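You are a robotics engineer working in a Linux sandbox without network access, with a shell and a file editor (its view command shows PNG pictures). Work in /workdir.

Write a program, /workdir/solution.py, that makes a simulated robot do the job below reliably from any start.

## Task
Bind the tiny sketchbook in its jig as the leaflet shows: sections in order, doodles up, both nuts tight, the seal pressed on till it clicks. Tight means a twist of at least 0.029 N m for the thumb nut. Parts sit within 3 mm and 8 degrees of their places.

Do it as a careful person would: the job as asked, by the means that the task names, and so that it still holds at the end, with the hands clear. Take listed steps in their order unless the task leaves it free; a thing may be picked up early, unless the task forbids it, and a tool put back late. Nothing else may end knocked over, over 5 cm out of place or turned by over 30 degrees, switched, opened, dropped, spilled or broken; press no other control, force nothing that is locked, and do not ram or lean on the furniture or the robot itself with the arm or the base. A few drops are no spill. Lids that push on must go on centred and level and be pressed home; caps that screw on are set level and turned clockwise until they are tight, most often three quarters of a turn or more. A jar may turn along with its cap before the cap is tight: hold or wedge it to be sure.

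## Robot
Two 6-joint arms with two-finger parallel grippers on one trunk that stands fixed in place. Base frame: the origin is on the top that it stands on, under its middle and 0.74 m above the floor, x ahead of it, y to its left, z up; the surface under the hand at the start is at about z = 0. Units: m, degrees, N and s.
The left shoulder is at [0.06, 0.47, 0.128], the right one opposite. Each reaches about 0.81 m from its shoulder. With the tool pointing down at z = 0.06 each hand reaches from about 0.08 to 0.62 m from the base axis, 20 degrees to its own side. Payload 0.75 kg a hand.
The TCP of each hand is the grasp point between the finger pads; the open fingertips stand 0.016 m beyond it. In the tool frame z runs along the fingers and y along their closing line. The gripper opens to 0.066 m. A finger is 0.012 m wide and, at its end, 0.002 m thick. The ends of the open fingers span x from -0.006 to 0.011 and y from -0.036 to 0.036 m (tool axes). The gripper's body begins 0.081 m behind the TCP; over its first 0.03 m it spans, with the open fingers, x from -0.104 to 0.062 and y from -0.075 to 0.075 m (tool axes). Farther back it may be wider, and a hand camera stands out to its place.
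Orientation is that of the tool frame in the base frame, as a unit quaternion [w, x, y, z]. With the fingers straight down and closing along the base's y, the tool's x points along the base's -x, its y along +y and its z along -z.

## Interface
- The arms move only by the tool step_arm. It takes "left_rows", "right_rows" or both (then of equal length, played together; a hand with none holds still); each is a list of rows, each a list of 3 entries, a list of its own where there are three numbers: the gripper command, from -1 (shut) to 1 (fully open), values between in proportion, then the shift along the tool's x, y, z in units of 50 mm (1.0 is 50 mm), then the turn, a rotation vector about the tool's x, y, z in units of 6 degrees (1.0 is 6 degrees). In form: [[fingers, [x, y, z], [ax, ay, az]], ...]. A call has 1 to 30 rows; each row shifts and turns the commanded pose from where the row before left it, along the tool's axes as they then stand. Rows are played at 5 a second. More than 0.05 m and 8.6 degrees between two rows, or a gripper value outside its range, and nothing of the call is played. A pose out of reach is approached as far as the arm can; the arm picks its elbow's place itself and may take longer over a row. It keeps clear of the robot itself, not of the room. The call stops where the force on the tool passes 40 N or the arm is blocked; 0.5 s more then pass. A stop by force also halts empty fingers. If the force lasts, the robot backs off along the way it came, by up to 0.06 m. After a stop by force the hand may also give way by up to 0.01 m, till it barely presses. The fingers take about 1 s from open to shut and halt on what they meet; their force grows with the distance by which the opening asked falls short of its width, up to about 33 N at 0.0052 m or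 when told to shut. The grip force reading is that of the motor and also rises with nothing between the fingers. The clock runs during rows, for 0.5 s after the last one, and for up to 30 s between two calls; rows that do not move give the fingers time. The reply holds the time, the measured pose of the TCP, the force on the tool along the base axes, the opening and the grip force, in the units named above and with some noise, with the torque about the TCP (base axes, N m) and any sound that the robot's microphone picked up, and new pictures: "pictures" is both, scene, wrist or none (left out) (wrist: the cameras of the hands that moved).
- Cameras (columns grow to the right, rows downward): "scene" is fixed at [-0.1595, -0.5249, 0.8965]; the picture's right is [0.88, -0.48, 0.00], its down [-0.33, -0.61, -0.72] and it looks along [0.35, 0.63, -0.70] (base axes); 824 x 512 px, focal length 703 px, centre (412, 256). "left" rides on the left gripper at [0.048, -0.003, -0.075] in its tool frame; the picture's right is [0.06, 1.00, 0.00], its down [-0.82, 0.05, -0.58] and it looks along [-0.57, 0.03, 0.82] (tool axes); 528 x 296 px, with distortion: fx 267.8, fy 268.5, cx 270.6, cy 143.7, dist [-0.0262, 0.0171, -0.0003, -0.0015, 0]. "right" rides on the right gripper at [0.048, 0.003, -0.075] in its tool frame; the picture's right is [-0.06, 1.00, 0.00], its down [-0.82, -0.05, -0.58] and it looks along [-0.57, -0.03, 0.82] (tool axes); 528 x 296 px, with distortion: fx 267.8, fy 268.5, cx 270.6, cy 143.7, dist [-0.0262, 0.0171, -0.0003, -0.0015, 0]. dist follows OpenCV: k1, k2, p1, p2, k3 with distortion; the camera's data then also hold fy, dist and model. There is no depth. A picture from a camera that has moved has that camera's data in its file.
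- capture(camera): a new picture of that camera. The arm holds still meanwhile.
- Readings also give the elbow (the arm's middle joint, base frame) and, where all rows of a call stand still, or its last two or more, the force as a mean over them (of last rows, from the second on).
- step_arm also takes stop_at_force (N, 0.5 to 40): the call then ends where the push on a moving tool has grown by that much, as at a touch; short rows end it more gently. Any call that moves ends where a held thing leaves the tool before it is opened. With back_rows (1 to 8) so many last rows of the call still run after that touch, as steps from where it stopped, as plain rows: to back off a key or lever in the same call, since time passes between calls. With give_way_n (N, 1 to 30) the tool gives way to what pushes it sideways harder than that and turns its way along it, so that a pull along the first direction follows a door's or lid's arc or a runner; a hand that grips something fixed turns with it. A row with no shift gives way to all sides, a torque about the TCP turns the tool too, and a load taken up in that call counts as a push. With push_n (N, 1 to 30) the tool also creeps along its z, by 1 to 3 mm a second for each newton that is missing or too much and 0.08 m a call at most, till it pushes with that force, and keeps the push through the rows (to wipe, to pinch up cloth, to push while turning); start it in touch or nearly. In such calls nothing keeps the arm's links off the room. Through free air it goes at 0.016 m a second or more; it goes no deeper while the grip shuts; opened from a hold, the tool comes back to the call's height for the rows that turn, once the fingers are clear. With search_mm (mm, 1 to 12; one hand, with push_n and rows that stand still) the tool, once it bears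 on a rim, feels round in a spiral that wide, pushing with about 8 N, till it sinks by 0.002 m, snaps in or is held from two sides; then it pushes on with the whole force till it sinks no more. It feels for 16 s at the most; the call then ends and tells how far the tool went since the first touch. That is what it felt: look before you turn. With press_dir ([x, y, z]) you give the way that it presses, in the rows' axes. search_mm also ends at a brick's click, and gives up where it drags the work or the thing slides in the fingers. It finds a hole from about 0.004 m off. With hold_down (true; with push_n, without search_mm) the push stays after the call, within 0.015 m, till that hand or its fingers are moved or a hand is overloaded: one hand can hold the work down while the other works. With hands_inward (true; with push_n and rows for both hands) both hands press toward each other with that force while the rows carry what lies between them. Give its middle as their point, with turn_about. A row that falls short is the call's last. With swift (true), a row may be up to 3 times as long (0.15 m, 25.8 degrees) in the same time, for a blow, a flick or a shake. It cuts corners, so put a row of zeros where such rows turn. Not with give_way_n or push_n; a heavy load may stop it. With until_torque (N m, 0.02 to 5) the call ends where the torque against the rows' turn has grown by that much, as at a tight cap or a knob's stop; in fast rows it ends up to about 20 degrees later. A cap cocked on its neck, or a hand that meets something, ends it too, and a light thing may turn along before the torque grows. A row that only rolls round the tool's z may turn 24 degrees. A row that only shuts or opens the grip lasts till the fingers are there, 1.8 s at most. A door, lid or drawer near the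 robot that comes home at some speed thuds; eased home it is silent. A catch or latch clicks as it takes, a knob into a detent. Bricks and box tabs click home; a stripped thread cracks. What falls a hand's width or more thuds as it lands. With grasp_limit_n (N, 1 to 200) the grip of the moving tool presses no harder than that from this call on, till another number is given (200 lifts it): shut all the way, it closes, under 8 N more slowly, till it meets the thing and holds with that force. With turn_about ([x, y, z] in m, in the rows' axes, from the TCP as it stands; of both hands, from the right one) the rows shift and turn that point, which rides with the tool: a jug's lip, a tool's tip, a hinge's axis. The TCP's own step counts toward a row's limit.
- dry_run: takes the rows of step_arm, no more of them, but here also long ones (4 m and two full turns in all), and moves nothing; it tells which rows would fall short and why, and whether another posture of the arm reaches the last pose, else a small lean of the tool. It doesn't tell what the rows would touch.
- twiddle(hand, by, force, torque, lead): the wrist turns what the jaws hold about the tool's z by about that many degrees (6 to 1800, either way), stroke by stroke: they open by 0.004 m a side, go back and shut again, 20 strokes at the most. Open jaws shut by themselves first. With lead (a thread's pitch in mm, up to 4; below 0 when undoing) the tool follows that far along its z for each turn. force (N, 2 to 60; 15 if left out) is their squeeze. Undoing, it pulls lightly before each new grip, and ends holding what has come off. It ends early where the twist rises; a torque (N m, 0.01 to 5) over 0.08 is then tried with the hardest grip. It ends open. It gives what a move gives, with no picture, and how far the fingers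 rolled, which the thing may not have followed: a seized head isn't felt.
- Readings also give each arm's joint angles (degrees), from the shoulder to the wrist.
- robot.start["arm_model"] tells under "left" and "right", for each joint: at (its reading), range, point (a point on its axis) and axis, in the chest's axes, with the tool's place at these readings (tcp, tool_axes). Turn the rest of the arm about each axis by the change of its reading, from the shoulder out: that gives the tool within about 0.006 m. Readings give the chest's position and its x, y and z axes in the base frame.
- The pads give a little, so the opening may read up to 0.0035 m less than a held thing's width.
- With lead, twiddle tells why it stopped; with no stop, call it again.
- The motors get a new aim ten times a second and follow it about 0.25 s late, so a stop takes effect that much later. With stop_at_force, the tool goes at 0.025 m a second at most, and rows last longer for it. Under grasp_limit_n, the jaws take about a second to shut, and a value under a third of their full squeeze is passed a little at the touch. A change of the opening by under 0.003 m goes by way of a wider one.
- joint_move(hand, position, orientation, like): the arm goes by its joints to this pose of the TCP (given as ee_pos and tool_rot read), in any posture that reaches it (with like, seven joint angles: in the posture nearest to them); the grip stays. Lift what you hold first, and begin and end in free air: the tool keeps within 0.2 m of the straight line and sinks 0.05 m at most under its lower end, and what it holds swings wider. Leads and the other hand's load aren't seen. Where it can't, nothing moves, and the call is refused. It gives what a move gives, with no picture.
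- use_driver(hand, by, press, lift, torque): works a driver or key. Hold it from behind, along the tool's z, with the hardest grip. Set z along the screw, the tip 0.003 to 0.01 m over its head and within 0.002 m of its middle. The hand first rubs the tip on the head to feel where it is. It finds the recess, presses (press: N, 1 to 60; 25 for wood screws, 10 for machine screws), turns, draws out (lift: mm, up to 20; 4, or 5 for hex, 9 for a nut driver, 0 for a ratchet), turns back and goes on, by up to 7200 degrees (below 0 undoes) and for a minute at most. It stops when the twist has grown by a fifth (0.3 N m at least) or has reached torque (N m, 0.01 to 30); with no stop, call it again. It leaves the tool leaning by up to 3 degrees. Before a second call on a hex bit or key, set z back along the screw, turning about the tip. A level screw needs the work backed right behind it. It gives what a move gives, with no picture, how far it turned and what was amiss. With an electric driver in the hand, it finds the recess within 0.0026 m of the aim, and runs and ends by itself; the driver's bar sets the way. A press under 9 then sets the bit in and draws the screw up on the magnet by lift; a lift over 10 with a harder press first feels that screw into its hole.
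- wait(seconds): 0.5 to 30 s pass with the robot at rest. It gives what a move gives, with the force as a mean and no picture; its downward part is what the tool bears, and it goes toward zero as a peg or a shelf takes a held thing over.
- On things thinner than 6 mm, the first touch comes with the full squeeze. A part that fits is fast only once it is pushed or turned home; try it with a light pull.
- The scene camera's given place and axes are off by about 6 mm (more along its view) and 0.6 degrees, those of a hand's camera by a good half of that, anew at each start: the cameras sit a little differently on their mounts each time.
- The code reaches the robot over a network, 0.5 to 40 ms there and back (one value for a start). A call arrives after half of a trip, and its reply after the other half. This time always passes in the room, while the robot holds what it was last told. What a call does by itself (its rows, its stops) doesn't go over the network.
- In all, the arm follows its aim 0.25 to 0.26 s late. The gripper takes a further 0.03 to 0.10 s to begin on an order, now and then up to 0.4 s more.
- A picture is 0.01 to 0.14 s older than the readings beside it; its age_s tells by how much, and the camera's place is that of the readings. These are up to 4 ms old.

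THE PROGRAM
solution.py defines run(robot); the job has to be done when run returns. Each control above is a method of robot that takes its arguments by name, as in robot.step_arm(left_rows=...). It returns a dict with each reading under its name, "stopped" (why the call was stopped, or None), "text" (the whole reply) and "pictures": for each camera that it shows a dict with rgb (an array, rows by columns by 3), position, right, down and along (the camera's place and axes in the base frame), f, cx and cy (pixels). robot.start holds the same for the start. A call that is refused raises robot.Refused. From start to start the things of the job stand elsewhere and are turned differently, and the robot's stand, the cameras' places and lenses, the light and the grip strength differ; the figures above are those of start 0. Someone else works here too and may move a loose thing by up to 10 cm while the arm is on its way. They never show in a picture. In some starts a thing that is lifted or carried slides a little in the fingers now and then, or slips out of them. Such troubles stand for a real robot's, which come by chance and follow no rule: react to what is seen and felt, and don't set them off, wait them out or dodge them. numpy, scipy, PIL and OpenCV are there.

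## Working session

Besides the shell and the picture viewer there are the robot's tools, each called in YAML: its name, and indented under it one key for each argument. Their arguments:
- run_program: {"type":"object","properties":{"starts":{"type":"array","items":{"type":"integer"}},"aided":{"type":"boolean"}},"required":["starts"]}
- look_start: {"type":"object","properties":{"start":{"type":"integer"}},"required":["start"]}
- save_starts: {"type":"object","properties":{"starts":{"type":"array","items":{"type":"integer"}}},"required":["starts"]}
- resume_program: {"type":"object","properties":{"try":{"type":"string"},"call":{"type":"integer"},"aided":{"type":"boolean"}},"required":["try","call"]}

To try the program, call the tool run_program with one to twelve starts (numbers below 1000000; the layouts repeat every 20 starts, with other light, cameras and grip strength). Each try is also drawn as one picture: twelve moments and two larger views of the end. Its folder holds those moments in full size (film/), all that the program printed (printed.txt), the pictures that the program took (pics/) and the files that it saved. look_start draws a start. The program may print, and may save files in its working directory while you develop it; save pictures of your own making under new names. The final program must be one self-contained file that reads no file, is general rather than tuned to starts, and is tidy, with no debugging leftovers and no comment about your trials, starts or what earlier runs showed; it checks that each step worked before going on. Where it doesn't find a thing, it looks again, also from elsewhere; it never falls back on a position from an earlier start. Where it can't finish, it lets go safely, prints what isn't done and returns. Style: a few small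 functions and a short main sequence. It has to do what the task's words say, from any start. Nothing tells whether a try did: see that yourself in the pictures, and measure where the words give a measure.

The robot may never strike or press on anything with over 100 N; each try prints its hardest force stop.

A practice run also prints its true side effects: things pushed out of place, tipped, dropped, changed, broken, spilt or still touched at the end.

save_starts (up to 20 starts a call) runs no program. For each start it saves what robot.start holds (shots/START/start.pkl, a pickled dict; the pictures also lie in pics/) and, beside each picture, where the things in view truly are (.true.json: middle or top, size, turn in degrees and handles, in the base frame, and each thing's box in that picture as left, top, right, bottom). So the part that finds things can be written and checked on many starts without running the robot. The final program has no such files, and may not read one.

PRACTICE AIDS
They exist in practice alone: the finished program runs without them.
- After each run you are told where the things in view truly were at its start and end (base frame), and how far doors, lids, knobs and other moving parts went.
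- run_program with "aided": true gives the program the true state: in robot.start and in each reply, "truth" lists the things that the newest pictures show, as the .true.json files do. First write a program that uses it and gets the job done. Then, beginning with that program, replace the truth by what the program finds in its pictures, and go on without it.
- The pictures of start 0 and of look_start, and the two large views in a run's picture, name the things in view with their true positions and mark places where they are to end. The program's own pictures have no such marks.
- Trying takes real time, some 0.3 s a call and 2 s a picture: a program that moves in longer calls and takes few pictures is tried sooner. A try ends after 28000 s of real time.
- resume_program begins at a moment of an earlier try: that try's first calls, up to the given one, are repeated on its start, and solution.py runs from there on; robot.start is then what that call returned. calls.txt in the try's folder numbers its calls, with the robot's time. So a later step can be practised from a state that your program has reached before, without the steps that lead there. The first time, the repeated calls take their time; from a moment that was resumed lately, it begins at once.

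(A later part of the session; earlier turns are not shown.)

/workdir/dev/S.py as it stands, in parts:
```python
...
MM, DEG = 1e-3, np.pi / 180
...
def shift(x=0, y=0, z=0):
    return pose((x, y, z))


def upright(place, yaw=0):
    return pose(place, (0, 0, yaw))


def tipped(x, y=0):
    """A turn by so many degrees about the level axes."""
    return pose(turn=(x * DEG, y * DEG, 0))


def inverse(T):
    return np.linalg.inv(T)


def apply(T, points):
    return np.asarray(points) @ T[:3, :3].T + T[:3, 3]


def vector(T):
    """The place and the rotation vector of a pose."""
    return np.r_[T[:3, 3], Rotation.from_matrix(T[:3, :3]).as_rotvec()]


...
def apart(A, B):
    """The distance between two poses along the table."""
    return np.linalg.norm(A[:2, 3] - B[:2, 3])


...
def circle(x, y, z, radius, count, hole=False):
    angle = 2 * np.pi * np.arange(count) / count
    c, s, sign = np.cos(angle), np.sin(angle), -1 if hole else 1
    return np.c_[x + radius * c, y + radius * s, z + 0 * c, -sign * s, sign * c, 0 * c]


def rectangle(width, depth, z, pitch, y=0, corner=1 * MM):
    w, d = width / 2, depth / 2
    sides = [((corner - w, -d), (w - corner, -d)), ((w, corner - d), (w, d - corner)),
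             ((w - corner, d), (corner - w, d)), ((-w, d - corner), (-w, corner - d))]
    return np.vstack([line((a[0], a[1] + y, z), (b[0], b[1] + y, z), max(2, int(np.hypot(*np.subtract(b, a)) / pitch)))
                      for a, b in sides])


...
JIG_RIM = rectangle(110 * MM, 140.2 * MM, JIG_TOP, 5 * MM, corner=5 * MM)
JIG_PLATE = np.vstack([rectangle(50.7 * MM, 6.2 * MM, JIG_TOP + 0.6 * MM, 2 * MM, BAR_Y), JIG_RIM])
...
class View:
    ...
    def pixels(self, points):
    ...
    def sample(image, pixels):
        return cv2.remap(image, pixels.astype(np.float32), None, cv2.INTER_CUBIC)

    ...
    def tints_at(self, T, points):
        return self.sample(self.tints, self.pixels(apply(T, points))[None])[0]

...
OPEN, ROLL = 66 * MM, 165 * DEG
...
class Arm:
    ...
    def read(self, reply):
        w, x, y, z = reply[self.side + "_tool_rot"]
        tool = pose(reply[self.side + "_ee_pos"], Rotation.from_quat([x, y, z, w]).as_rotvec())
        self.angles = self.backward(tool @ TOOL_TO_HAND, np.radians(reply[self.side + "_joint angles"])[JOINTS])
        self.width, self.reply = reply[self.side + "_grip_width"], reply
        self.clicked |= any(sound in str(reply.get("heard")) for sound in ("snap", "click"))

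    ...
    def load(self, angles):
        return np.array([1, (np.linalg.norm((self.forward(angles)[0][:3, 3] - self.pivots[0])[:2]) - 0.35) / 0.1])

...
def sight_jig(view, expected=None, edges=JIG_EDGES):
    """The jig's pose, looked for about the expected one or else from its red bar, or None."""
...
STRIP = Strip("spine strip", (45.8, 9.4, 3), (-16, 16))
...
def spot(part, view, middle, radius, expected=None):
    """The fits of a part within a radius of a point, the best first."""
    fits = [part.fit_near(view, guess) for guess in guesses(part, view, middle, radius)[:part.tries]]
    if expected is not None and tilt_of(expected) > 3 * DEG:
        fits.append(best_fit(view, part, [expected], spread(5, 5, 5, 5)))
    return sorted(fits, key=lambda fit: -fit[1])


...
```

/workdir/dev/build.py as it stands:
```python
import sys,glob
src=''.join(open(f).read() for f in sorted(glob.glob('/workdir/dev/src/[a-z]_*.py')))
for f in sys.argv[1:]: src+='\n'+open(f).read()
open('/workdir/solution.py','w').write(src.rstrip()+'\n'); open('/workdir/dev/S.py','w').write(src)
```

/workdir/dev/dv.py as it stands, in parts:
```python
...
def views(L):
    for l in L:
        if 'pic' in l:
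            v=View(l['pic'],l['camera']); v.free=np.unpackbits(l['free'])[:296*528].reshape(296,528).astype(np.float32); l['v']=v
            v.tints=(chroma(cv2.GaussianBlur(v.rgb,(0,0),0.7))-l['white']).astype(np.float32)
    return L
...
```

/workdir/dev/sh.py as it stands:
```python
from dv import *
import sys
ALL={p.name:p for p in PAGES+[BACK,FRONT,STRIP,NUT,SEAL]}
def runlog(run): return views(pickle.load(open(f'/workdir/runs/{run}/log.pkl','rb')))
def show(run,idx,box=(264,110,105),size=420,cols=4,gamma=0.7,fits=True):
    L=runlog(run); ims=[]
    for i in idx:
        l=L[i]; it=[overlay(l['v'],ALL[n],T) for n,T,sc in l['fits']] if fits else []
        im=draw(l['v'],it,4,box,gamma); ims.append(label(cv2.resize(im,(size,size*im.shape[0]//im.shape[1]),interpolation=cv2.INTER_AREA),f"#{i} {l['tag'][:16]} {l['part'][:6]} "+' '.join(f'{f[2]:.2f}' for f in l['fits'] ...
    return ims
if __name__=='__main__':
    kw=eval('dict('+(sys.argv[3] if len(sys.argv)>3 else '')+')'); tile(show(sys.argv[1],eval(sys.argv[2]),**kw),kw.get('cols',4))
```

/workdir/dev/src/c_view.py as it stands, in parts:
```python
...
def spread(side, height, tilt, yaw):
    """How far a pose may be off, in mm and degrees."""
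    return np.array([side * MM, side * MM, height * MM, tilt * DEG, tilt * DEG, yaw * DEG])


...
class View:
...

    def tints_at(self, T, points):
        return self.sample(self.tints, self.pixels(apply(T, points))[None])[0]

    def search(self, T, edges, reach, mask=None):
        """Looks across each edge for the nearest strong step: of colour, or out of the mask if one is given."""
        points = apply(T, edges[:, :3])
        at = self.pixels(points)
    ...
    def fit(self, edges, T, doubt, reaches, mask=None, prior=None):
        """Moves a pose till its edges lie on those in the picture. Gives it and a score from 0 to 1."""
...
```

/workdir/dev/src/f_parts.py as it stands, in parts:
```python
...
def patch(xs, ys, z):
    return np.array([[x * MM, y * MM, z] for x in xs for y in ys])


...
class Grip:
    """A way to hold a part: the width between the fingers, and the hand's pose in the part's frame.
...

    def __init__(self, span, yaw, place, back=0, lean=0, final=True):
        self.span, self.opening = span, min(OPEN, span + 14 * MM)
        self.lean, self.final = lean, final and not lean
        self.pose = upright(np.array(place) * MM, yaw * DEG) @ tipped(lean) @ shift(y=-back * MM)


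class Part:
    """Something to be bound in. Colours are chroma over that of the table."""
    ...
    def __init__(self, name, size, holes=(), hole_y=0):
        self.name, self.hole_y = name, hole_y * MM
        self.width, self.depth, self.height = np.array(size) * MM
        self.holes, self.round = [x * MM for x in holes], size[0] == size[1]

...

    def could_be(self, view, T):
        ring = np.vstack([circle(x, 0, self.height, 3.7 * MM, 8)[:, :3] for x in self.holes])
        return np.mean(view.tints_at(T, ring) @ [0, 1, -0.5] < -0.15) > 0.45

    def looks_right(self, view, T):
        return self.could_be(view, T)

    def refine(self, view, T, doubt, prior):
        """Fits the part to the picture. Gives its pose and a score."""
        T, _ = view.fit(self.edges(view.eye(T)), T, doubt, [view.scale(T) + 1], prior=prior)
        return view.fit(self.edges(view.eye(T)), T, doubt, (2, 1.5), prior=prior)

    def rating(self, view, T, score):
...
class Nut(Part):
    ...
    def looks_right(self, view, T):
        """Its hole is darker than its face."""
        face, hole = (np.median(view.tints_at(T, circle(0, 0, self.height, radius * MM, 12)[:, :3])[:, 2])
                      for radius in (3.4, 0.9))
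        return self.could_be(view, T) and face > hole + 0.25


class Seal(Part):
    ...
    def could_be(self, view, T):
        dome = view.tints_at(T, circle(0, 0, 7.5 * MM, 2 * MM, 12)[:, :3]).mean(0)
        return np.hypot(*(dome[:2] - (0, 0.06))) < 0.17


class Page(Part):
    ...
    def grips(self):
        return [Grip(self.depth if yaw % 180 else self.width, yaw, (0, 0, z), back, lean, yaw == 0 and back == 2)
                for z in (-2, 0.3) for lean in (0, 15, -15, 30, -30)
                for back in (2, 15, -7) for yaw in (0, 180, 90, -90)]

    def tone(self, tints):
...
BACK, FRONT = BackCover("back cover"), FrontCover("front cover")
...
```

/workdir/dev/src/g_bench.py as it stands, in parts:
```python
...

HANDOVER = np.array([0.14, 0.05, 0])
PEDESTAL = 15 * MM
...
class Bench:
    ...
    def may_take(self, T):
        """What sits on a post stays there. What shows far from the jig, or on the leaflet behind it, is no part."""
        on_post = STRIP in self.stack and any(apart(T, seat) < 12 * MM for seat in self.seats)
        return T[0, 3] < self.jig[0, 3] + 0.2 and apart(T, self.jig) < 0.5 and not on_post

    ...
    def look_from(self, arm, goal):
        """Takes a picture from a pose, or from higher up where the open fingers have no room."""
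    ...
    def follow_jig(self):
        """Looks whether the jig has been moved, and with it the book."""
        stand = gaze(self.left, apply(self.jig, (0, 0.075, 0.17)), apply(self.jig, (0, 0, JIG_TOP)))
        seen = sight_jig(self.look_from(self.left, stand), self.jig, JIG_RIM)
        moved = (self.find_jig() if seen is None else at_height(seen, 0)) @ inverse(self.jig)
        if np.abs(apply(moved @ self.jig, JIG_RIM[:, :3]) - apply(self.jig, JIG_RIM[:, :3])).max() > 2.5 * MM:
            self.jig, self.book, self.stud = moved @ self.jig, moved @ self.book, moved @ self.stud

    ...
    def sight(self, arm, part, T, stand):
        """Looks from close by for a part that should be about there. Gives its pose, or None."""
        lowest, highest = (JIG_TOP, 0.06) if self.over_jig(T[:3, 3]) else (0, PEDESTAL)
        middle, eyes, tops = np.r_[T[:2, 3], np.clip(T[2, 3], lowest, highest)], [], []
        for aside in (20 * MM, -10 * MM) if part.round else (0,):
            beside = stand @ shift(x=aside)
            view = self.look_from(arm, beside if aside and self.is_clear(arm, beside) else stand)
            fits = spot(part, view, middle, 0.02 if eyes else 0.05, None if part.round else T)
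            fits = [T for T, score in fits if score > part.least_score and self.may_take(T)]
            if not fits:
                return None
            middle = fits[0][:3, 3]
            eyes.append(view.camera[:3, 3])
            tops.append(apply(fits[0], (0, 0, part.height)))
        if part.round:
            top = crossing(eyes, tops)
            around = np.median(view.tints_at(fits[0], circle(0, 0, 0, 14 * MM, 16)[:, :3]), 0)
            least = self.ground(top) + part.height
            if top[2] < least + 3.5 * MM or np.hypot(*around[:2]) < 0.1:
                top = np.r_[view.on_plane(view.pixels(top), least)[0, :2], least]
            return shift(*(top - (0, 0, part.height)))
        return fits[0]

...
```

```bash
cd /workdir/dev; cat dv.py | head -60; sed -n 505,560p ../runs/031_start92/log.txt | cut -c1-150; cat > t2.py <<'E'
from sh import *
L=runlog('031_start92')
STRIP.could_be=lambda v,T:True
for i in (72,73,77,82):
    v=L[i]['v']; print(i,L[i]['tag'],L[i]['white'])
    for T,s in spot(STRIP,v,np.array([0.14,0.05,0.0]),0.08)[:1]:
        ring = np.vstack([circle(x, 0, 3*MM, 3.7 * MM, 8)[:, :3] for x in STRIP.holes])
        print(np.round(vector(T)*[1e3,1e3,1e3,57,57,57],1),round(s,2))
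        print(np.round(v.tints_at(T,ring)@[0,1,-.5],2))
        print(v.sample(v.rgb,v.pixels(apply(T,ring))[None])[0].round().astype(int).T)
        print('around',np.median(v.sample(v.rgb,v.pixels(apply(T,rectangle(.06,.03,0,.005)[:,:3]))[None])[0],0))
E
python t2.py
```

```text
from S import *
import pickle
np.set_printoptions(precision=3,suppress=True,linewidth=170)
class Fake:
    def __init__(s,st): s.start=st
def draw(v,items,sc=2,box=None,gamma=1):
    rgb=255*(v.rgb/255)**gamma*(0.6+0.4*v.free[...,None])
    im=cv2.resize(rgb.astype(np.uint8),None,fx=sc,fy=sc,interpolation=cv2.INTER_CUBIC)
    for uv,col in items:
        for u in uv:
            if np.all(np.abs(u)<2000): cv2.circle(im,tuple(np.round(((u+0.5)*sc-0.5)*8).astype(int)),8,col,-1,cv2.LINE_AA,3)
    if box is not None:
        x,y,r=box; x=int(np.clip(x,r,528-r)); y=int(np.clip(y,r,296-r)); im=im[int((y-r)*sc):int((y+r)*sc),int((x-r)*sc):int((x+r)*sc)]
    return np.ascontiguousarray(im)
def label(im,t):
    cv2.putText(im,t,(3,14),cv2.FONT_HERSHEY_SIMPLEX,0.45,(0,0,0),3); cv2.putText(im,t,(3,14),cv2.FONT_HERSHEY_SIMPLEX,0.45,(255,255,0),1); return im
def tile(ims,cols,name='/workdir/tmp/a.png'):
    h=max(i.shape[0] for i in ims); w=max(i.shape[1] for i in ims); W=np.zeros((h*((len(ims)+cols-1)//cols),w*cols,3),np.uint8)
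    for k,i in enumerate(ims): W[(k//cols)*h:(k//cols)*h+i.shape[0],(k%cols)*w:(k%cols)*w+i.shape[1]]=i
    cv2.imwrite(name,W[...,::-1])
def fmt(T):
    x=vector(T); return f'{np.round(x[:3]*1e3,1)} {np.round(x[3:]/DEG,1)}'
import glob
def load(run):
    L=pickle.load(open(glob.glob(f'/workdir/runs/{run}/log.pkl')[0],'rb'))
    for l in L:
        if 'pic' in l:
            v=View(l['pic'],l['camera']); v.free=np.unpackbits(l['free'])[:296*528].reshape(296,528).astype(np.float32); l['v']=v
    return L
RUNS=['009_start12']+[f'010_start{s}' for s in(19,21,24,25,28,34,37)]
def recal(run,verbose=False):
    L=load(run); A={h:Arm(Fake(L[0]['start']),h) for h in('left','right')}; S=[]; jig=None; sc=[]
    for l in L:
        if l['tag'] in('jig','first'):
            a=A[l['side']]; l['v'].camera=a.forward(l['angles'])[0]@a.mount; T=sight_jig(l['v'],jig)
            if T is not None:
                S.append((a,l['angles'],inverse(l['v'].camera)@T)); jig=levelled(T) if jig is None else jig
                sc.append(round(l['v'].fit(JIG_EDGES,T,spread(1,1,1,1),(1.5,))[1],2))
            else: sc.append(None)
    m={h:a.mount for h,a in A.items()}
    jig=calibrate(list(A.values()),S,jig)
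    if verbose: print(run,np.array(sc),'\n  ',fmt(jig),[(np.round(a.offsets/DEG,1),fmt(a.mount@inverse(m[h]))) for h,a in A.items()])
    for l in L:
        if 'v' in l: a=A[l['side']]; l['hand']=a.forward(l['angles']+a.offsets)[0]; l['v'].camera=l['hand']@a.mount
    return L,A,jig

def views(L):
    for l in L:
        if 'pic' in l:
            v=View(l['pic'],l['camera']); v.free=np.unpackbits(l['free'])[:296*528].reshape(296,528).astype(np.float32); l['v']=v
            v.tints=(chroma(cv2.GaussianBlur(v.rgb,(0,0),0.7))-l['white']).astype(np.float32)
    return L
def data(run):
    L,jig=pickle.load(open(f'/workdir/tmp/{run}.pkl','rb')); return views(L),jig
def overlay(v,part,T,col=(0,255,0)): return (v.pixels(apply(T,part.edges(apply(inverse(T),v.camera[:3,3]))[:,:3])),col)
def levelled(T): return upright(T[:3,3],yaw_of(T))
  fit spine strip [110.7  60.7   1.5] [ -0.    0.  149.7] score 0.31
  fit spine strip [124.   35.7  -1.1] [ 0.2 -0.1 89.2] score 0.35
  fit spine strip [108.5  52.4   1.5] [0.1 0.1 0.7] score 0.41
  spot spine strip [140.3  51.6  -0.9] [-0.1 -0.  -0.6] score 0.89
  c433 fingers 60 -> 60.1 grip 0.1 z 33.9
  c434 move l to [140.2  48.6  -2.4] [-0.1 -0.  -0.6] err [-1.4 -1.4  2.4] [-0.1  0.  -0.3] F [ 0.1 -3.5  2.8] w 60.1
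  c435 move l to [140.2  48.6  -4.8] [-0.1 -0.  -0.6] err [-1.4 -1.4  4.8] [-0.6  0.  -0.3] F [ 0.1 -2.5  7.1] w 60.1
  c436 fingers 0 -> 45.8 grip 10.1 z -0.0
  held [ 0.   5.4 -0.9] [0. 0. 0.]
  c437 move l to [140.2  48.6  17.6] [-0.1 -0.  -0.6] err [ 0.   0.9 -1.9] [ 0.4  0.  -0. ] F [-0.9  4.9 -4. ] w 45.8
  STOP left stopped in row 9 (left hand): the held thing left the tool; the commanded pose is now the measured one [194.9  54.3  75.9] [ 0.  -0.2 -1.4
TROUBLE a move of the left arm ended early (stopped in row 9 (left hand): the held thing left the tool; the commanded pose is now the measured one)
  c441 move l to [160.   55.2 200. ] [16.3 16.3 88.9] err [1.2 0.5 8.2] [-0.4  1.3  0.2] F [ 1.8 -3.9  1.4] w 66.0
#72 look left scan/look_around/recover/install spine strip t=924
  c445 move l to [262.8  97.9  60.9] [  0.2  -0.1 -59. ] err [ 1.6 -0.7 -1. ] [-0.  -0.1  0.1] F [ 3.1 -4.6  1.1] w 66.0
#73 look left sight/locate/fetch spine strip t=964
  fit spine strip [289.8  59.9  22.1] [  0.1  -0.  118.1] score 0.30
  fit spine strip [281.8  61.7  27.6] [0.  0.1 0.3] score 0.34
  fit spine strip [281.   56.4  25.2] [-0.  -0.1 20. ] score 0.47
  spot spine strip [281.   56.4  25.2] [-0.  -0.1 20. ] score 0.47
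  c448 move l to [280.  170.2 110. ] [  0.   0. -59.] err [-0.4 -0.9  0.3] [ 0.1  0.2 -0. ] F [-2.1  2.6 -3.5] w 66.0
  c449 move r to [ 395.4 -119.8   46.6] [  -0.     0.  -119.3] err [-1.2 -0.5  1.8] [0.  0.  0.1] F [0.6 0.4 1.3] w 65.8
#74 look right sight/locate/fetch spine strip t=972
  fit spine strip [ 383.9 -109.9    9. ] [-0.1 -0.  30.9] score 0.15
  fit spine strip [ 398.7 -118.4   10.8] [-0.1  0.1 89.6] score 0.20
  fit spine strip [ 407.3 -115.7   10.6] [ -0.1   0.1 122.6] score 0.20
  fit spine strip [384.6 -94.4  11.4] [  0.1  -0.  150.6] score 0.17
  fit spine strip [ 382.6 -101.6   10.3] [-0.   0.  -1.6] score 0.21
  fit spine strip [412.9 -94.5  11.6] [-0.  -0.  28.9] score 0.13
  fit spine strip [ 415.3 -104.    12.9] [-0.  -0.  -4.5] score 0.15
  fit spine strip [389.2 -88.    9.1] [ -0.  -0. 123.] score 0.14
  spot spine strip [ 382.6 -101.6   10.3] [-0.   0.  -1.6] score 0.21
  c452 move l to [280. 295. 110.] [  0.   0. -59.] err [0.5 0.6 0.4] [-0.  -0.4  0.3] F [ 2.1 -2.5  0.8] w 66.0
  c454 move r to [200.   5. 200.] [11.8 11.8 89.4] err [-0.7  1.2  1.4] [-0.1  0.1 -0.2] F [ -6.6 -19.8  -9.2] w 65.8
#75 look right scan/survey/places/locate spine strip t=986
  c457 move r to [ 200. -135.  200.] [11.8 11.8 89.4] err [ 1.5 -1.  -1.9] [ 0.1  0.1 -0. ] F [ 6.3 10.5  3.1] w 65.8
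#76 look right scan/survey/places/locate spine strip t=990
  c460 move r to [ 280. -165.  110.] [ 0.  0. 90.] err [ 1.6  0.2 -0.1] [0.1 0.1 0.1] F [4.1 7.1 2. ] w 65.8
  c462 move l to [160. 125. 200.] [27.4 27.4 86.9] err [ 0.3 -1.4 -0. ] [-0.2 -0.4  0.1] F [ 1.6 -1.2  0.7] w 66.0
#77 look left scan/survey/places/locate spine strip t=1003
  c465 move l to [170. 155. 200.] [11.8 11.8 89.4] err [ 0.5 -0.5 -0.7] [ 0.2 -0.   0.1] F [-3.2  4.6 -4.3] w 66.0
#78 look left scan/survey/places/locate spine strip t=1006
  c468 move l to [170. 295. 200.] [11.8 11.8 89.4] err [-0.  -0.   0.2] [-0.  -0.2 -0.1] F [-0.8  1.8 -1.4] w 66.0
#79 look left scan/survey/places/locate spine strip t=1010
  c471 move l to [170. 435. 200.] [11.8 11.8 89.4] err [-1.1  0.9  0.7] [-0.  -0.3 -0.2] F [-4.5 -0.4 -2.7] w 66.0
#80 look left scan/survey/places/locate spine strip t=1014
  c474 move l to [170. 575. 200.] [11.8 11.8 89.4] err [ 0.1 -1.2 -1.4] [0.3 0.3 0. ] F [ 1.7  1.  -2.3] w 66.0
#81 look left scan/survey/places/locate spine strip t=1019
  c477 move r to [ 280.  -239.7  110. ] [ 0.   0.  90.1] err [ 1.5  1.  -0.6] [0.1 0.  0.1] F [ 0.8  1.7 -0.7] w 65.8
  c479 move l to [139.2  53.4  47.2] [-0.  -0.   0.4] err [ 0.8  1.5 -0.1] [-0.  -0.   0.1] F [-1.3  5.6 -3.1] w 66.0
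#82 look left sight/locate/fetch spine strip t=1050
  fit spine strip [117.6  44.5  11.5] [-0.   0.1 60.4] score 0.21
  fit spine strip [133.8  43.8   8.2] [  0.   -0.  122.4] score 0.28
  fit spine strip [109.3  58.3  10.1] [ 0.1  0.1 -1.7] score 0.25
  fit spine strip [112.   67.1  12.5] [  0.   -0.  148.5] score 0.18
  fit spine strip [125.1  40.6   6.4] [ 0.1 -0.1 90.3] score 0.25
72 scan/look_around/recover/install [-0.053 -0.065  5.187]
[138.4  52.4   0.6  -0.   -0.    1. ] 0.35
[-0.12 -0.13 -0.13 -0.13 -0.14 -0.14 -0.13 -0.13 -0.13 -0.13 -0.13 -0.13 -0.14 -0.13 -0.13 -0.13]
[[255 255 252 255 254 260 264 256 255 255 257 254 255 258 254 255]
 [255 255 253 255 255 260 264 256 253 255 256 255 255 258 253 256]
 [254 251 247 252 247 254 260 253 250 252 252 251 247 253 244 253]]
around [253.231 254.644 253.982]
73 sight/locate/fetch [-0.053 -0.065  5.187]
[142.   54.8   1.8  -0.2  -0.    0.7] 0.48
[-0.36 -0.35 -0.31 -0.37 -0.35 -0.32 -0.2  -0.34 -0.44 -0.41 -0.35 -0.44 -0.39 -0.38 -0.28 -0.46]
[[168 168 160 158 179 153 152 165 184 182 174 178 189 174 175 185]
 [147 150 141 138 160 138 137 141 163 163 156 152 168 153 158 164]
 [ 81  82  77  70  91  71  85  74  84  86  85  76  96  81  95  82]]
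around [215.01  226.53  220.468]
77 scan/survey/places/locate [-0.053 -0.065  5.187]
[137.1  50.6   2.5  -0.1  -0.    0.3] 0.67
[-0.24 -0.25 -0.27 -0.27 -0.27 -0.27 -0.26 -0.25 -0.16 -0.18 -0.17 -0.18 -0.17 -0.19 -0.2  -0.2 ]
[[253 258 254 255 255 254 256 255 252 258 265 256 255 255 252 256]
 [253 257 257 255 255 254 255 255 252 258 265 256 256 256 255 256]
 [211 218 210 214 210 209 213 213 233 235 248 237 241 232 228 231]]
around [247.138 253.022 250.423]
82 sight/locate/fetch [-0.053 -0.065  5.187]
[140.3  54.1  -0.7  -0.1  -0.    0.5] 0.98
[-0.57 -0.57 -0.56 -0.6  -0.6  -0.59 -0.53 -0.58 -0.13 -0.12 -0.15 -0.17 -0.16 -0.15 -0.17 -0.13]
[[256 254 257 255 254 254 256 255 255 255 255 255 255 255 255 253]
 [256 256 242 246 250 248 250 254 255 255 255 255 255 255 255 255]
 [148 147 135 133 135 134 146 143 255 255 248 244 245 247 242 253]]
around [200.631 214.924 206.771]
```

```bash
cd /workdir/runs; grep -H "spot back cover" 02[3-9]*/log.txt 03*/log.txt | awk '{print $NF, $1}' | sort -n | head -24; grep -h "spot back cover" 02[3-9]*/log.txt 03*/log.txt | wc -l; sed -n 26,75p 031_start91/log.txt | cut -c1-160; grep -n "pink\|hint" 031_start90/log.txt | head -12; sed -n 1,5p 031_start90/calls.txt | cut -c1-200
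```

```text
0.00 031_start91/log.txt:
0.15 024_start52/log.txt:
0.19 023_start8/log.txt:
0.20 023_start8/log.txt:
0.20 031_start95/log.txt:
0.24 023_start2/log.txt:
0.24 024_start52/log.txt:
0.26 030_start108/log.txt:
0.27 023_start8/log.txt:
0.27 025_start68/log.txt:
0.28 023_start3/log.txt:
0.28 023_start3/log.txt:
0.28 023_start8/log.txt:
0.28 024_start57/log.txt:
0.28 025_start68/log.txt:
0.28 029_start75/log.txt:
0.29 023_start10/log.txt:
0.29 023_start2/log.txt:
0.29 024_start52/log.txt:
0.29 025_start68/log.txt:
0.29 030_start108/log.txt:
0.30 031_start91/log.txt:
0.31 024_start52/log.txt:
0.32 023_start8/log.txt:
340
  c37 move r to [230. -60. 200.] [11.8 11.8 89.4] err [ 0.8 -0.5 -0.5] [-0.1  0.3 -0. ] F [3.5 8.4 2.2] w 66.0
#10 look right scan/survey/places/locate back cover t=93
  c40 move r to [ 230. -200.  200.] [11.8 11.8 89.4] err [ 2.1 -0.3 -0.6] [-0.1  0.   0.3] F [5.1 6.7 2.6] w 66.0
#11 look right scan/survey/places/locate back cover t=97
  c43 move r to [ 280. -230.  110.] [ 0.   0.  90.3] err [ 0.7 -0.   0.7] [-0.2 -0.1  0.1] F [0.5 0.7 1. ] w 66.0
  c44 move l to [160.  60. 200.] [27.4 27.4 86.9] err [ 0.2 -0.5  0.6] [-0.3 -0.2  0.3] F [ 1.3 -0.1  0.4] w 66.0
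#12 look left scan/survey/places/locate back cover t=107
  c47 move l to [200.  90. 200.] [11.8 11.8 89.4] err [-1.  -0.1 -1.1] [-0.1  0.1  0. ] F [ 2.1 -2.1 -0.6] w 66.0
#13 look left scan/survey/places/locate back cover t=111
  c50 move l to [200. 230. 200.] [11.8 11.8 89.4] err [-0.5 -0.8  0.1] [-0.2  0.2 -0.1] F [ 0.2  0.5 -1.1] w 66.0
#14 look left scan/survey/places/locate back cover t=115
  c53 move l to [200. 370. 200.] [11.8 11.8 89.4] err [-0.7  0.6 -0.3] [ 0.3  0.1 -0.1] F [0.1 0.6 4.1] w 66.0
#15 look left scan/survey/places/locate back cover t=119
  c56 move l to [200. 510. 200.] [11.8 11.8 89.4] err [-0.9 -0.8  0.8] [ 0.1 -0.1 -0.2] F [-2.7 -0.9 -1.4] w 66.0
#16 look left scan/survey/places/locate back cover t=123
  c59 move l to [324.1 245.2  60.6] [ 10.9   3.8 -30.5] err [-0.2  1.2 -0.7] [-0.2  0.3 -0.2] F [-0.9  1.  -2.2] w 66.0
#17 look left sight/locate/fetch back cover t=144
  fit back cover [321.6 248.6  25.3] [   0.1    0.1 -119. ] score 0.22
  fit back cover [314.9 240.1  10.6] [ 10.8   3.7 -30.5] score 0.86
  fit back cover [305.5 224.6  10.1] [  0.1  -0.1 -30. ] score 0.22
  fit back cover [314.9 240.1  10.6] [ 10.8   3.7 -30.5] score 0.86
  spot back cover [314.9 240.1  10.6] [ 10.8   3.7 -30.5] score 0.86
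  c62 fingers 50 -> 49.9 grip 0.1 z 60.5
  c63 move l to [322.1 249.6  24.6] [ 10.8   3.7 -30.5] err [-0.1  0.3 -0.1] [-0.1  0.  -0.1] F [ 0.4  0.  -1.1] w 49.9
  c64 fingers 0 -> 35.2 grip 8.5 z 24.7
  held [  0.  -14.7 -12. ] [0. 0. 0.]
  c65 move l to [322.1 249.6  53.2] [ 10.8   3.7 -30.5] err [ 0.8 -1.4 -0.6] [-0.1  0.   0.1] F [ 3.3 -2.5 -2. ] w 35.2
  STOP left stopped in row 13 (left hand): the held thing left the tool; the commanded pose is now the measured one [303.3 119.4  75.4] [-2.6  0.4  0.2] []
TROUBLE a move of the left arm ended early (stopped in row 13 (left hand): the held thing left the tool; the commanded pose is now the measured one)
  c69 move l to [243. 120. 200.] [11.8 11.8 89.4] err [0.6 3.9 9.4] [-0.6  0.7 -0.3] F [-5.3  6.2 -5.9] w 66.0
#18 look left scan/look_around/recover/install back cover t=168
  c72 move l to [324.5 159.1  75.1] [ 19.5  -7.3 170.8] err [-0.3 -1.   0.6] [0.1 0.1 0. ] F [-0.1  0.8 -0.8] w 66.0
#19 look left sight/locate/fetch back cover t=198
  fit back cover [319.6 194.7  16.3] [-0.   0.  -9.2] score 0.50
  fit back cover [319.8 192.8  17.6] [ 4.2 13.  -3.9] score 0.59
  fit back cover [321.2 202.4  18.3] [ -0.    0.  -12.8] score 0.41
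  fit back cover [320.2 200.4  14.7] [-14.9  10.1  -5.8] score 0.52
  spot back cover [319.8 192.8  17.6] [ 4.2 13.  -3.9] score 0.59
  c76 move l to [331.5 206.   64.4] [ 4.2 13.  -3.9] err [-0.1  1.   0.9] [ 0.2  0.1 -0.1] F [-4.6  2.7 -2.1] w 66.0
#20 look left sight/locate/fetch back cover t=213
  spot back cover [319.5 193.3  20.1] [ 3.6 12.4 -2.4] score 0.00
  c80 move r to [ 383.7 -111.7   61.7] [ 28.2  10.6 -77.8] err [-1.1  0.4  1.4] [ 0.2 -0.2  0.3] F [3.1 1.9 0.9] w 66.0
#21 look right sight/locate/fetch back cover t=226
  fit back cover [375.5 -83.   13.8] [-0.1  0.  -1.3] score 0.30
  fit back cover [379.7 -86.6  23.7] [-12.5  17.3  89.6] score 0.57
  fit back cover [385.9 -83.   13. ] [-0.1 -0.  -2. ] score 0.38
  fit back cover [379.7 -87.   24.6] [-12.   18.7  89.6] score 0.46
  spot back cover [379.7 -86.6  23.7] [-12.5  17.3  89.6] score 0.57
  c83 move r to [ 280.  -361.3  110. ] [  0.    0.  -79.2] err [ 2.4 -1.  -1.3] [-0.   0.1 -0. ] F [ 0.2 -1.  -0.9] w 66.0
  c84 move l to [365.1 -71.3  69. ] [-12.5  17.3  89.6] err [-2.5  2.1  4. ] [0.1 0.4 0.1] F [-1.6  2.4 -1.4] w 66.0
108:#26 look right sight/locate/fetch pink section t=272
109:  fit pink section [ 287.4 -171.9   15. ] [ 0. -0. -7.] score 0.89
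110:  fit pink section [ 302.8 -174.1   14.3] [  0.    0.  172.4] score 0.18
111:  fit pink section [ 287.4 -171.9   15. ] [ 0.2 -0.  -7. ] score 0.87
112:  spot pink section [ 287.4 -171.9   15.1] [ 0.4 -0.2 -7. ] score 0.90
125:#27 look left sight/locate/fetch pink section t=306
127:#28 look left scan/look_around/places/locate pink section t=312
131:#29 look left sight/locate/fetch pink section t=340
132:  fit pink section [ 64.2 -15.3   0. ] [-0. -0. 23.] score 0.27
133:  fit pink section [ 65.9 -16.9   8.5] [-19.2  -5.4 -62.3] score 0.39
134:  fit pink section [78.2 -9.4  0.1] [-0.  -0.  23.1] score 0.16
135:  fit pink section [ 78.4 -15.2  14.3] [-18.4  11.2  27.1] score 0.21
1 0.8 s joint_move
2 1.6 s joint_move
3 4.2 s step_arm
4 4.9 s joint_move
5 5.7 s step_arm
```

```bash
cd /workdir/runs; grep -H "held thing left" 02[4-9]*/printed.txt 031*/printed.txt | sed 's/: a move.*//' | awk -F: '{print $2}' | sort | uniq -c | sort -rn; ls -d 02[4-9]* 031* | wc -l; for r in 02[4-9]* 031*; do if grep -q Stopped $r/printed.txt; then echo $r $(tail -n 2 $r/printed.txt | cut -c1-110); fi; done
```

```text
      7 pink section
      4 yellow section
      3 blue section
      2 orange section
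      1 white section
      1 spine strip
      1 grey section
      1 front cover
      1 back cover
51
024_start43 pink section: the left arm was stopped in row 5 (left hand): the held thing left the tool; the commanded pose Stopped, since a nut does not run down and get tight. Not bound in: thumb nut, thumb nut, seal.
024_start46 thumb nut: the jig is not to be seen Stopped, since the thumb nut is not to be found. Not bound in: thumb nut, thumb nut, seal.
024_start47 thumb nut: the nut has come off its post Stopped, since the thumb nut is not to be found. Not bound in: thumb nut, seal.
024_start49 Stopped, since a nut does not run down and get tight. Not bound in: thumb nut, thumb nut, seal.
024_start51 Stopped, since a nut does not run down and get tight. Not bound in: thumb nut, seal.
024_start52 back cover: the back cover does not lie in its place Stopped, since the back cover is not to be found. Not bound in: back cover, white section, pink section, blue
024_start53 orange section: the left arm was stopped in row 6 (left hand): the held thing left the tool; the commanded pos Stopped, since a nut does not run down and get tight. Not bound in: thumb nut, seal.
024_start54 thumb nut: the jig is not to be seen Stopped, since the thumb nut could not be put in. Not bound in: thumb nut, thumb nut, seal.
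024_start55 back cover: the fingers closed on something else or on nothing Stopped, since a nut does not run down and get tight. Not bound in: thumb nut, thumb nut, seal.
024_start57 Stopped, since the back cover is not to be found. Not bound in: back cover, white section, pink section, blue While clearing away: the left arm does not reach [ 0.375 -0.055 0.14 ]
024_start58 Stopped, since a nut does not run down and get tight. Not bound in: thumb nut, thumb nut, seal.
024_start59 back cover: the back cover does not lie in its place Stopped, since a nut does not run down and get tight. Not bound in: thumb nut, seal.
025_start66 Stopped, since the front cover could not be put in. Not bound in: front cover, spine strip, thumb nut, thumb n While clearing away: the left arm was left hand out of reach, approached as far as the arm can
029_start70 front cover: a move of the left arm ended early (stopped in row 19 (left hand): the held thing left the tool; Stopped, since the front cover is not to be found. Not bound in: front cover, spine strip, thumb nut, thumb nu
031_start90 pink section: the fingers closed on something else or on nothing Stopped, since the pink section is not to be found. Not bound in: pink section, blue section, yellow section,
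031_start91 back cover: the fingers closed on something else or on nothing Stopped, since the back cover could not be put in. Not bound in: back cover, white section, pink section, blue
031_start92 spine strip: a move of the left arm ended early (stopped in row 9 (left hand): the held thing left the tool; t Stopped, since the spine strip is not to be found. Not bound in: spine strip, thumb nut, thumb nut, seal.
```

```bash
cd /workdir/runs; python - <<'E'
import glob,re
S=[]
for f in sorted(glob.glob('02[5-9]*/log.txt')+glob.glob('03*/log.txt')):
    last=None
    for l in open(f):
        if 'spot back cover' in l: last=float(l.split()[-1])
        if l.startswith('  held') and last is not None: S.append((last,f[:12])); last=None
        if l.startswith('STATE back'): break
print(sorted(S)[:14],len(S))
E
cd ../dev; python sh.py 031_start91 "[18,19,20]" "size=528,cols=3,box=None,fits=False"
```

```text
[(0.6, '029_start75/'), (0.62, '029_start70/'), (0.62, '030_start112'), (0.65, '030_start102'), (0.66, '025_start68/'), (0.7, '025_start60/'), (0.73, '031_start92/'), (0.74, '030_start105'), (0.74, '030_start108'), (0.74, '031_start88/'), (0.75, '025_start64/'), (0.75, '030_start101'), (0.75, '030_start102'), (0.75, '031_start84/')] 69
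```

View /workdir/tmp/a.png

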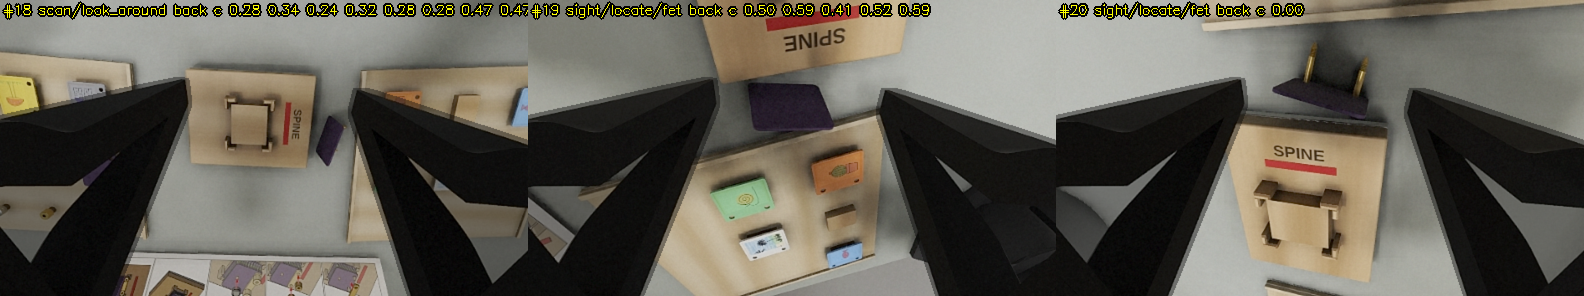

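```bash
cd /workdir/dev; python - <<'E'
import re
def sub(f,a,b):
    s=open(f).read(); assert s.count(a)==1,(f,a,s.count(a)); open(f,'w').write(s.replace(a,b))
P='src/f_parts.py'; G='src/g_bench.py'; V='src/c_view.py'
sub(V,'''    def tints_at(self, T, points):
        return self.sample(self.tints, self.pixels(apply(T, points))[None])[0]
''','''    def tints_at(self, T, points):
        return self.sample(self.tints, self.pixels(apply(T, points))[None])[0]

    def glares(self, T, points):
        return self.sample(self.rgb, self.pixels(apply(T, points))[None])[0].min(axis=1) > 240
''')
sub(P,'''    def could_be(self, view, T):
        ring = np.vstack([circle(x, 0, self.height, 3.7 * MM, 8)[:, :3] for x in self.holes])
        return np.mean(view.tints_at(T, ring) @ [0, 1, -0.5] < -0.15) > 0.45
''','''    def could_be(self, view, T):
        """Brass is yellow, or white where it mirrors the light."""
        ring = np.vstack([circle(x, 0, self.height, 3.7 * MM, 8)[:, :3] for x in self.holes])
        return np.mean((view.tints_at(T, ring) @ [0, 1, -0.5] < -0.15) | view.glares(T, ring)) > 0.45
''')
sub(P,'''    def __init__(self, span, yaw, place, back=0, lean=0, final=True):
        self.span, self.opening = span, min(OPEN, span + 14 * MM)
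        self.lean, self.final = lean, final and not lean
        self.pose = upright(np.array(place) * MM, yaw * DEG) @ tipped(lean) @ shift(y=-back * MM)
''','''    def __init__(self, span, yaw, place, back=0, lean=0, final=True, slide=0):
        self.span, self.opening = span, min(OPEN, span + 14 * MM)
        self.lean, self.final = lean, final and not lean and not slide
        self.pose = upright(np.array(place) * MM, yaw * DEG) @ shift(y=slide * MM) @ tipped(lean) @ shift(y=-back * MM)
''')
sub(P,'''        return [Grip(self.depth if yaw % 180 else self.width, yaw, (0, 0, z), back, lean, yaw == 0 and back == 2)
                for z in (-2, 0.3) for lean in (0, 15, -15, 30, -30)
                for back in (2, 15, -7) for yaw in (0, 180, 90, -90)]
''','''        """Fingers that lean meet it with the lowest corner of their pads."""
        return [Grip(self.depth if yaw % 180 else self.width, yaw, (0, 0, z), back, lean, yaw == 0, slide)
                for z in (-2, 0.3) for slide in (0, -13, 9) for yaw in (0, 180, 90, -90)
                for lean, back in ((0, 2), (15, 0), (-15, 8), (30, 0), (-30, 8))]
''')
sub(P,'''    def looks_right(self, view, T):
        return np.all(view.tints_at(T, patch((-16, 16), (17,), 21 * MM))[:, 1] < -0.1)
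''','''    def looks_right(self, view, T):
        return np.all(view.tints_at(T, patch((-16, 16), (17,), 21 * MM))[:, 1] < -0.1)

    def fit_near(self, view, guess):
        """What is more like the front cover does not count."""
        T, score = super().fit_near(view, guess)
        return T, score * (score > Part.fit_near(FRONT, view, guess)[1])
''')
sub(G,"HANDOVER = np.array([0.14, 0.05, 0])","HANDOVER = np.array([0.165, 0.08, 0])")
sub(G,"apart(T, self.jig) < 0.5 ","apart(T, self.jig) < 0.47 ")
sub(G,'''        seen = sight_jig(self.look_from(self.left, stand), self.jig, JIG_RIM)
        moved =''','''        view = self.look_from(self.left, stand)
        seen = sight_jig(view, self.jig, JIG_PLATE)
        if seen is None and view.fit(JIG_RIM, self.jig, spread(0.5, 0.5, 0.2, 0.3), (3, 2, 1.5))[1] > 0.4:
            return
        moved =''')
sub(G,'''            fits = spot(part, view, middle, 0.02 if eyes else 0.05, None if part.round else T)
            fits = [T for T, score in fits if score > part.least_score and self.may_take(T)]
            if not fits:
                return None
''','''            for z in (middle[2], lowest):
                fits = spot(part, view, np.r_[middle[:2], z], 0.02 if eyes else 0.05, None if part.round else T)
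                fits = [T for T, score in fits if score > part.least_score and self.may_take(T)]
                if fits:
                    break
            else:
                return None
''')
E
python build.py; awk 'length>120' src/*.py; cat > t3.py <<'E'
from sh import *
L=views(pickle.load(open('/workdir/tmp/jigs.pkl','rb')))
for l in L:
    v=l['v']; T=sight_jig(v,l['jig'],JIG_PLATE)
    print(l['run'],l['i'],None if T is None else np.round((inverse(l['jig'])@T)[:3,3]/MM,1),[round(v.fit(JIG_RIM,l['jig']@shift(*d),spread(0.5,0.5,0.2,0.3),(3,2,1.5))[1],2) for d in((0,0),(.004,0),(0,.004),(0,-.004),(0,.008),(.008,.008))])
E
python t3.py; ls ../runs/030_start100 | tr '\n' ' '
```

```text
025_start66 56 [-0.1 -0.   0.2] [np.float64(0.78), np.float64(0.42), np.float64(0.48), np.float64(0.61), np.float64(0.58), np.float64(0.31)]
025_start66 57 [-0.1  0.  -0. ] [np.float64(0.76), np.float64(0.55), np.float64(0.56), np.float64(0.62), np.float64(0.61), np.float64(0.23)]
025_start66 58 [-0.1  0.2  0.1] [np.float64(0.71), np.float64(0.45), np.float64(0.62), np.float64(0.64), np.float64(0.64), np.float64(0.37)]
025_start66 59 [-0.2  0.4  0.1] [np.float64(0.73), np.float64(0.52), np.float64(0.55), np.float64(0.46), np.float64(0.43), np.float64(0.37)]
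025_start66 60 [-0.1  0.2  0.1] [np.float64(0.66), np.float64(0.47), np.float64(0.55), np.float64(0.65), np.float64(0.61), np.float64(0.4)]
025_start66 61 [0.  0.3 0.2] [np.float64(0.74), np.float64(0.39), np.float64(0.57), np.float64(0.63), np.float64(0.57), np.float64(0.37)]
029_start74 29 [-0.   0.2 -0. ] [np.float64(0.71), np.float64(0.31), np.float64(0.45), np.float64(0.5), np.float64(0.37), np.float64(0.19)]
030_start104 57 [-0.1  0.2 -0.2] [np.float64(0.73), np.float64(0.3), np.float64(0.42), np.float64(0.64), np.float64(0.4), np.float64(0.17)]
030_start104 59 [-0.6  0.1 -0.3] [np.float64(0.66), np.float64(0.32), np.float64(0.36), np.float64(0.43), np.float64(0.42), np.float64(0.17)]
030_start108 47 [-0.1 -0.1 -0. ] [np.float64(0.65), np.float64(0.38), np.float64(0.42), np.float64(0.54), np.float64(0.44), np.float64(0.19)]
030_start109 58 [-0.2 -0.2 -0.2] [np.float64(0.67), np.float64(0.36), np.float64(0.37), np.float64(0.55), np.float64(0.35), np.float64(0.12)]
030_start109 105 [-0.3  0.  -0.2] [np.float64(0.72), np.float64(0.3), np.float64(0.47), np.float64(0.45), np.float64(0.42), np.float64(0.15)]
030_start113 49 [-0.2  0.   0.1] [np.float64(0.72), np.float64(0.35), np.float64(0.44), np.float64(0.6), np.float64(0.44), np.float64(0.18)]
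030_start118 47 [-0.1 -0.2  0.1] [np.float64(0.72), np.float64(0.41), np.float64(0.55), np.float64(0.57), np.float64(0.48), np.float64(0.24)]
030_start118 49 [-0.2  0.  -0.1] [np.float64(0.73), np.float64(0.41), np.float64(0.5), np.float64(0.68), np.float64(0.59), np.float64(0.33)]
030_start118 72 [-0.1 -0.  -0. ] [np.float64(0.81), np.float64(0.41), np.float64(0.48), np.float64(0.63), np.float64(0.45), np.float64(0.33)]
030_start118 74 [ 0.1 -0.   0. ] [np.float64(0.77), np.float64(0.45), np.float64(0.54), np.float64(0.64), np.float64(0.55), np.float64(0.32)]
031_start84 41 [-0.3  0.5 -0.4] [np.float64(0.74), np.float64(0.34), np.float64(0.41), np.float64(0.64), np.float64(0.44), np.float64(0.19)]
031_start90 48 [-0.1  0.3 -0.1] [np.float64(0.72), np.float64(0.38), np.float64(0.41), np.float64(0.58), np.float64(0.45), np.float64(0.13)]
031_start90 52 [-0.2  0.4 -0.1] [np.float64(0.7), np.float64(0.32), np.float64(0.45), np.float64(0.46), np.float64(0.41), np.float64(0.18)]
031_start90 54 [-0.1  0.2 -0.1] [np.float64(0.72), np.float64(0.3), np.float64(0.42), np.float64(0.6), np.float64(0.43), np.float64(0.16)]
031_start90 58 [0.1 0.2 0.2] [np.float64(0.74), np.float64(0.28), np.float64(0.46), np.float64(0.44), np.float64(0.43), np.float64(0.16)]
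031_start90 71 [ 0.3  0.5 -0.1] [np.float64(0.71), np.float64(0.36), np.float64(0.39), np.float64(0.47), np.float64(0.42), np.float64(0.18)]
031_start90 75 [ 0.3  0.4 -0.2] [np.float64(0.74), np.float64(0.38), np.float64(0.39), np.float64(0.49), np.float64(0.4), np.float64(0.15)]
031_start91 43 [ 0.   0.2 -0.1] [np.float64(0.72), np.float64(0.37), np.float64(0.43), np.float64(0.56), np.float64(0.46), np.float64(0.22)]
031_start91 47 [-0.   0.2 -0.2] [np.float64(0.77), np.float64(0.38), np.float64(0.48), np.float64(0.6), np.float64(0.46), np.float64(0.25)]
031_start91 49 [ 0.2  0.1 -0.1] [np.float64(0.73), np.float64(0.33), np.float64(0.46), np.float64(0.56), np.float64(0.4), np.float64(0.21)]
031_start91 54 [ 0.1  0.4 -0.1] [np.float64(0.77), np.float64(0.38), np.float64(0.5), np.float64(0.58), np.float64(0.49), np.float64(0.26)]
031_start91 68 [ 0.   0.3 -0. ] [np.float64(0.72), np.float64(0.4), np.float64(0.41), np.float64(0.65), np.float64(0.5), np.float64(0.23)]
031_start91 72 [-0.   0.  -0.2] [np.float64(0.74), np.float64(0.42), np.float64(0.42), np.float64(0.54), np.float64(0.42), np.float64(0.2)]
031_start92 40 [-0.5  0.3 -0. ] [np.float64(0.7), np.float64(0.37), np.float64(0.57), np.float64(0.55), np.float64(0.49), np.float64(0.26)]
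031_start93 63 [-0.1  0.4 -0.3] [np.float64(0.74), np.float64(0.29), np.float64(0.42), np.float64(0.64), np.float64(0.45), np.float64(0.11)]
031_start95 37 [-0.4  0.2 -0.5] [np.float64(0.68), np.float64(0.27), np.float64(0.36), np.float64(0.48), np.float64(0.44), np.float64(0.16)]
back.pkl blue.pkl calls.txt film film.png green.pkl grey.pkl log.pkl log.txt orange.pkl pics pink.pkl printed.txt settle.pkl solution.py white.pkl yellow.pkl 
```

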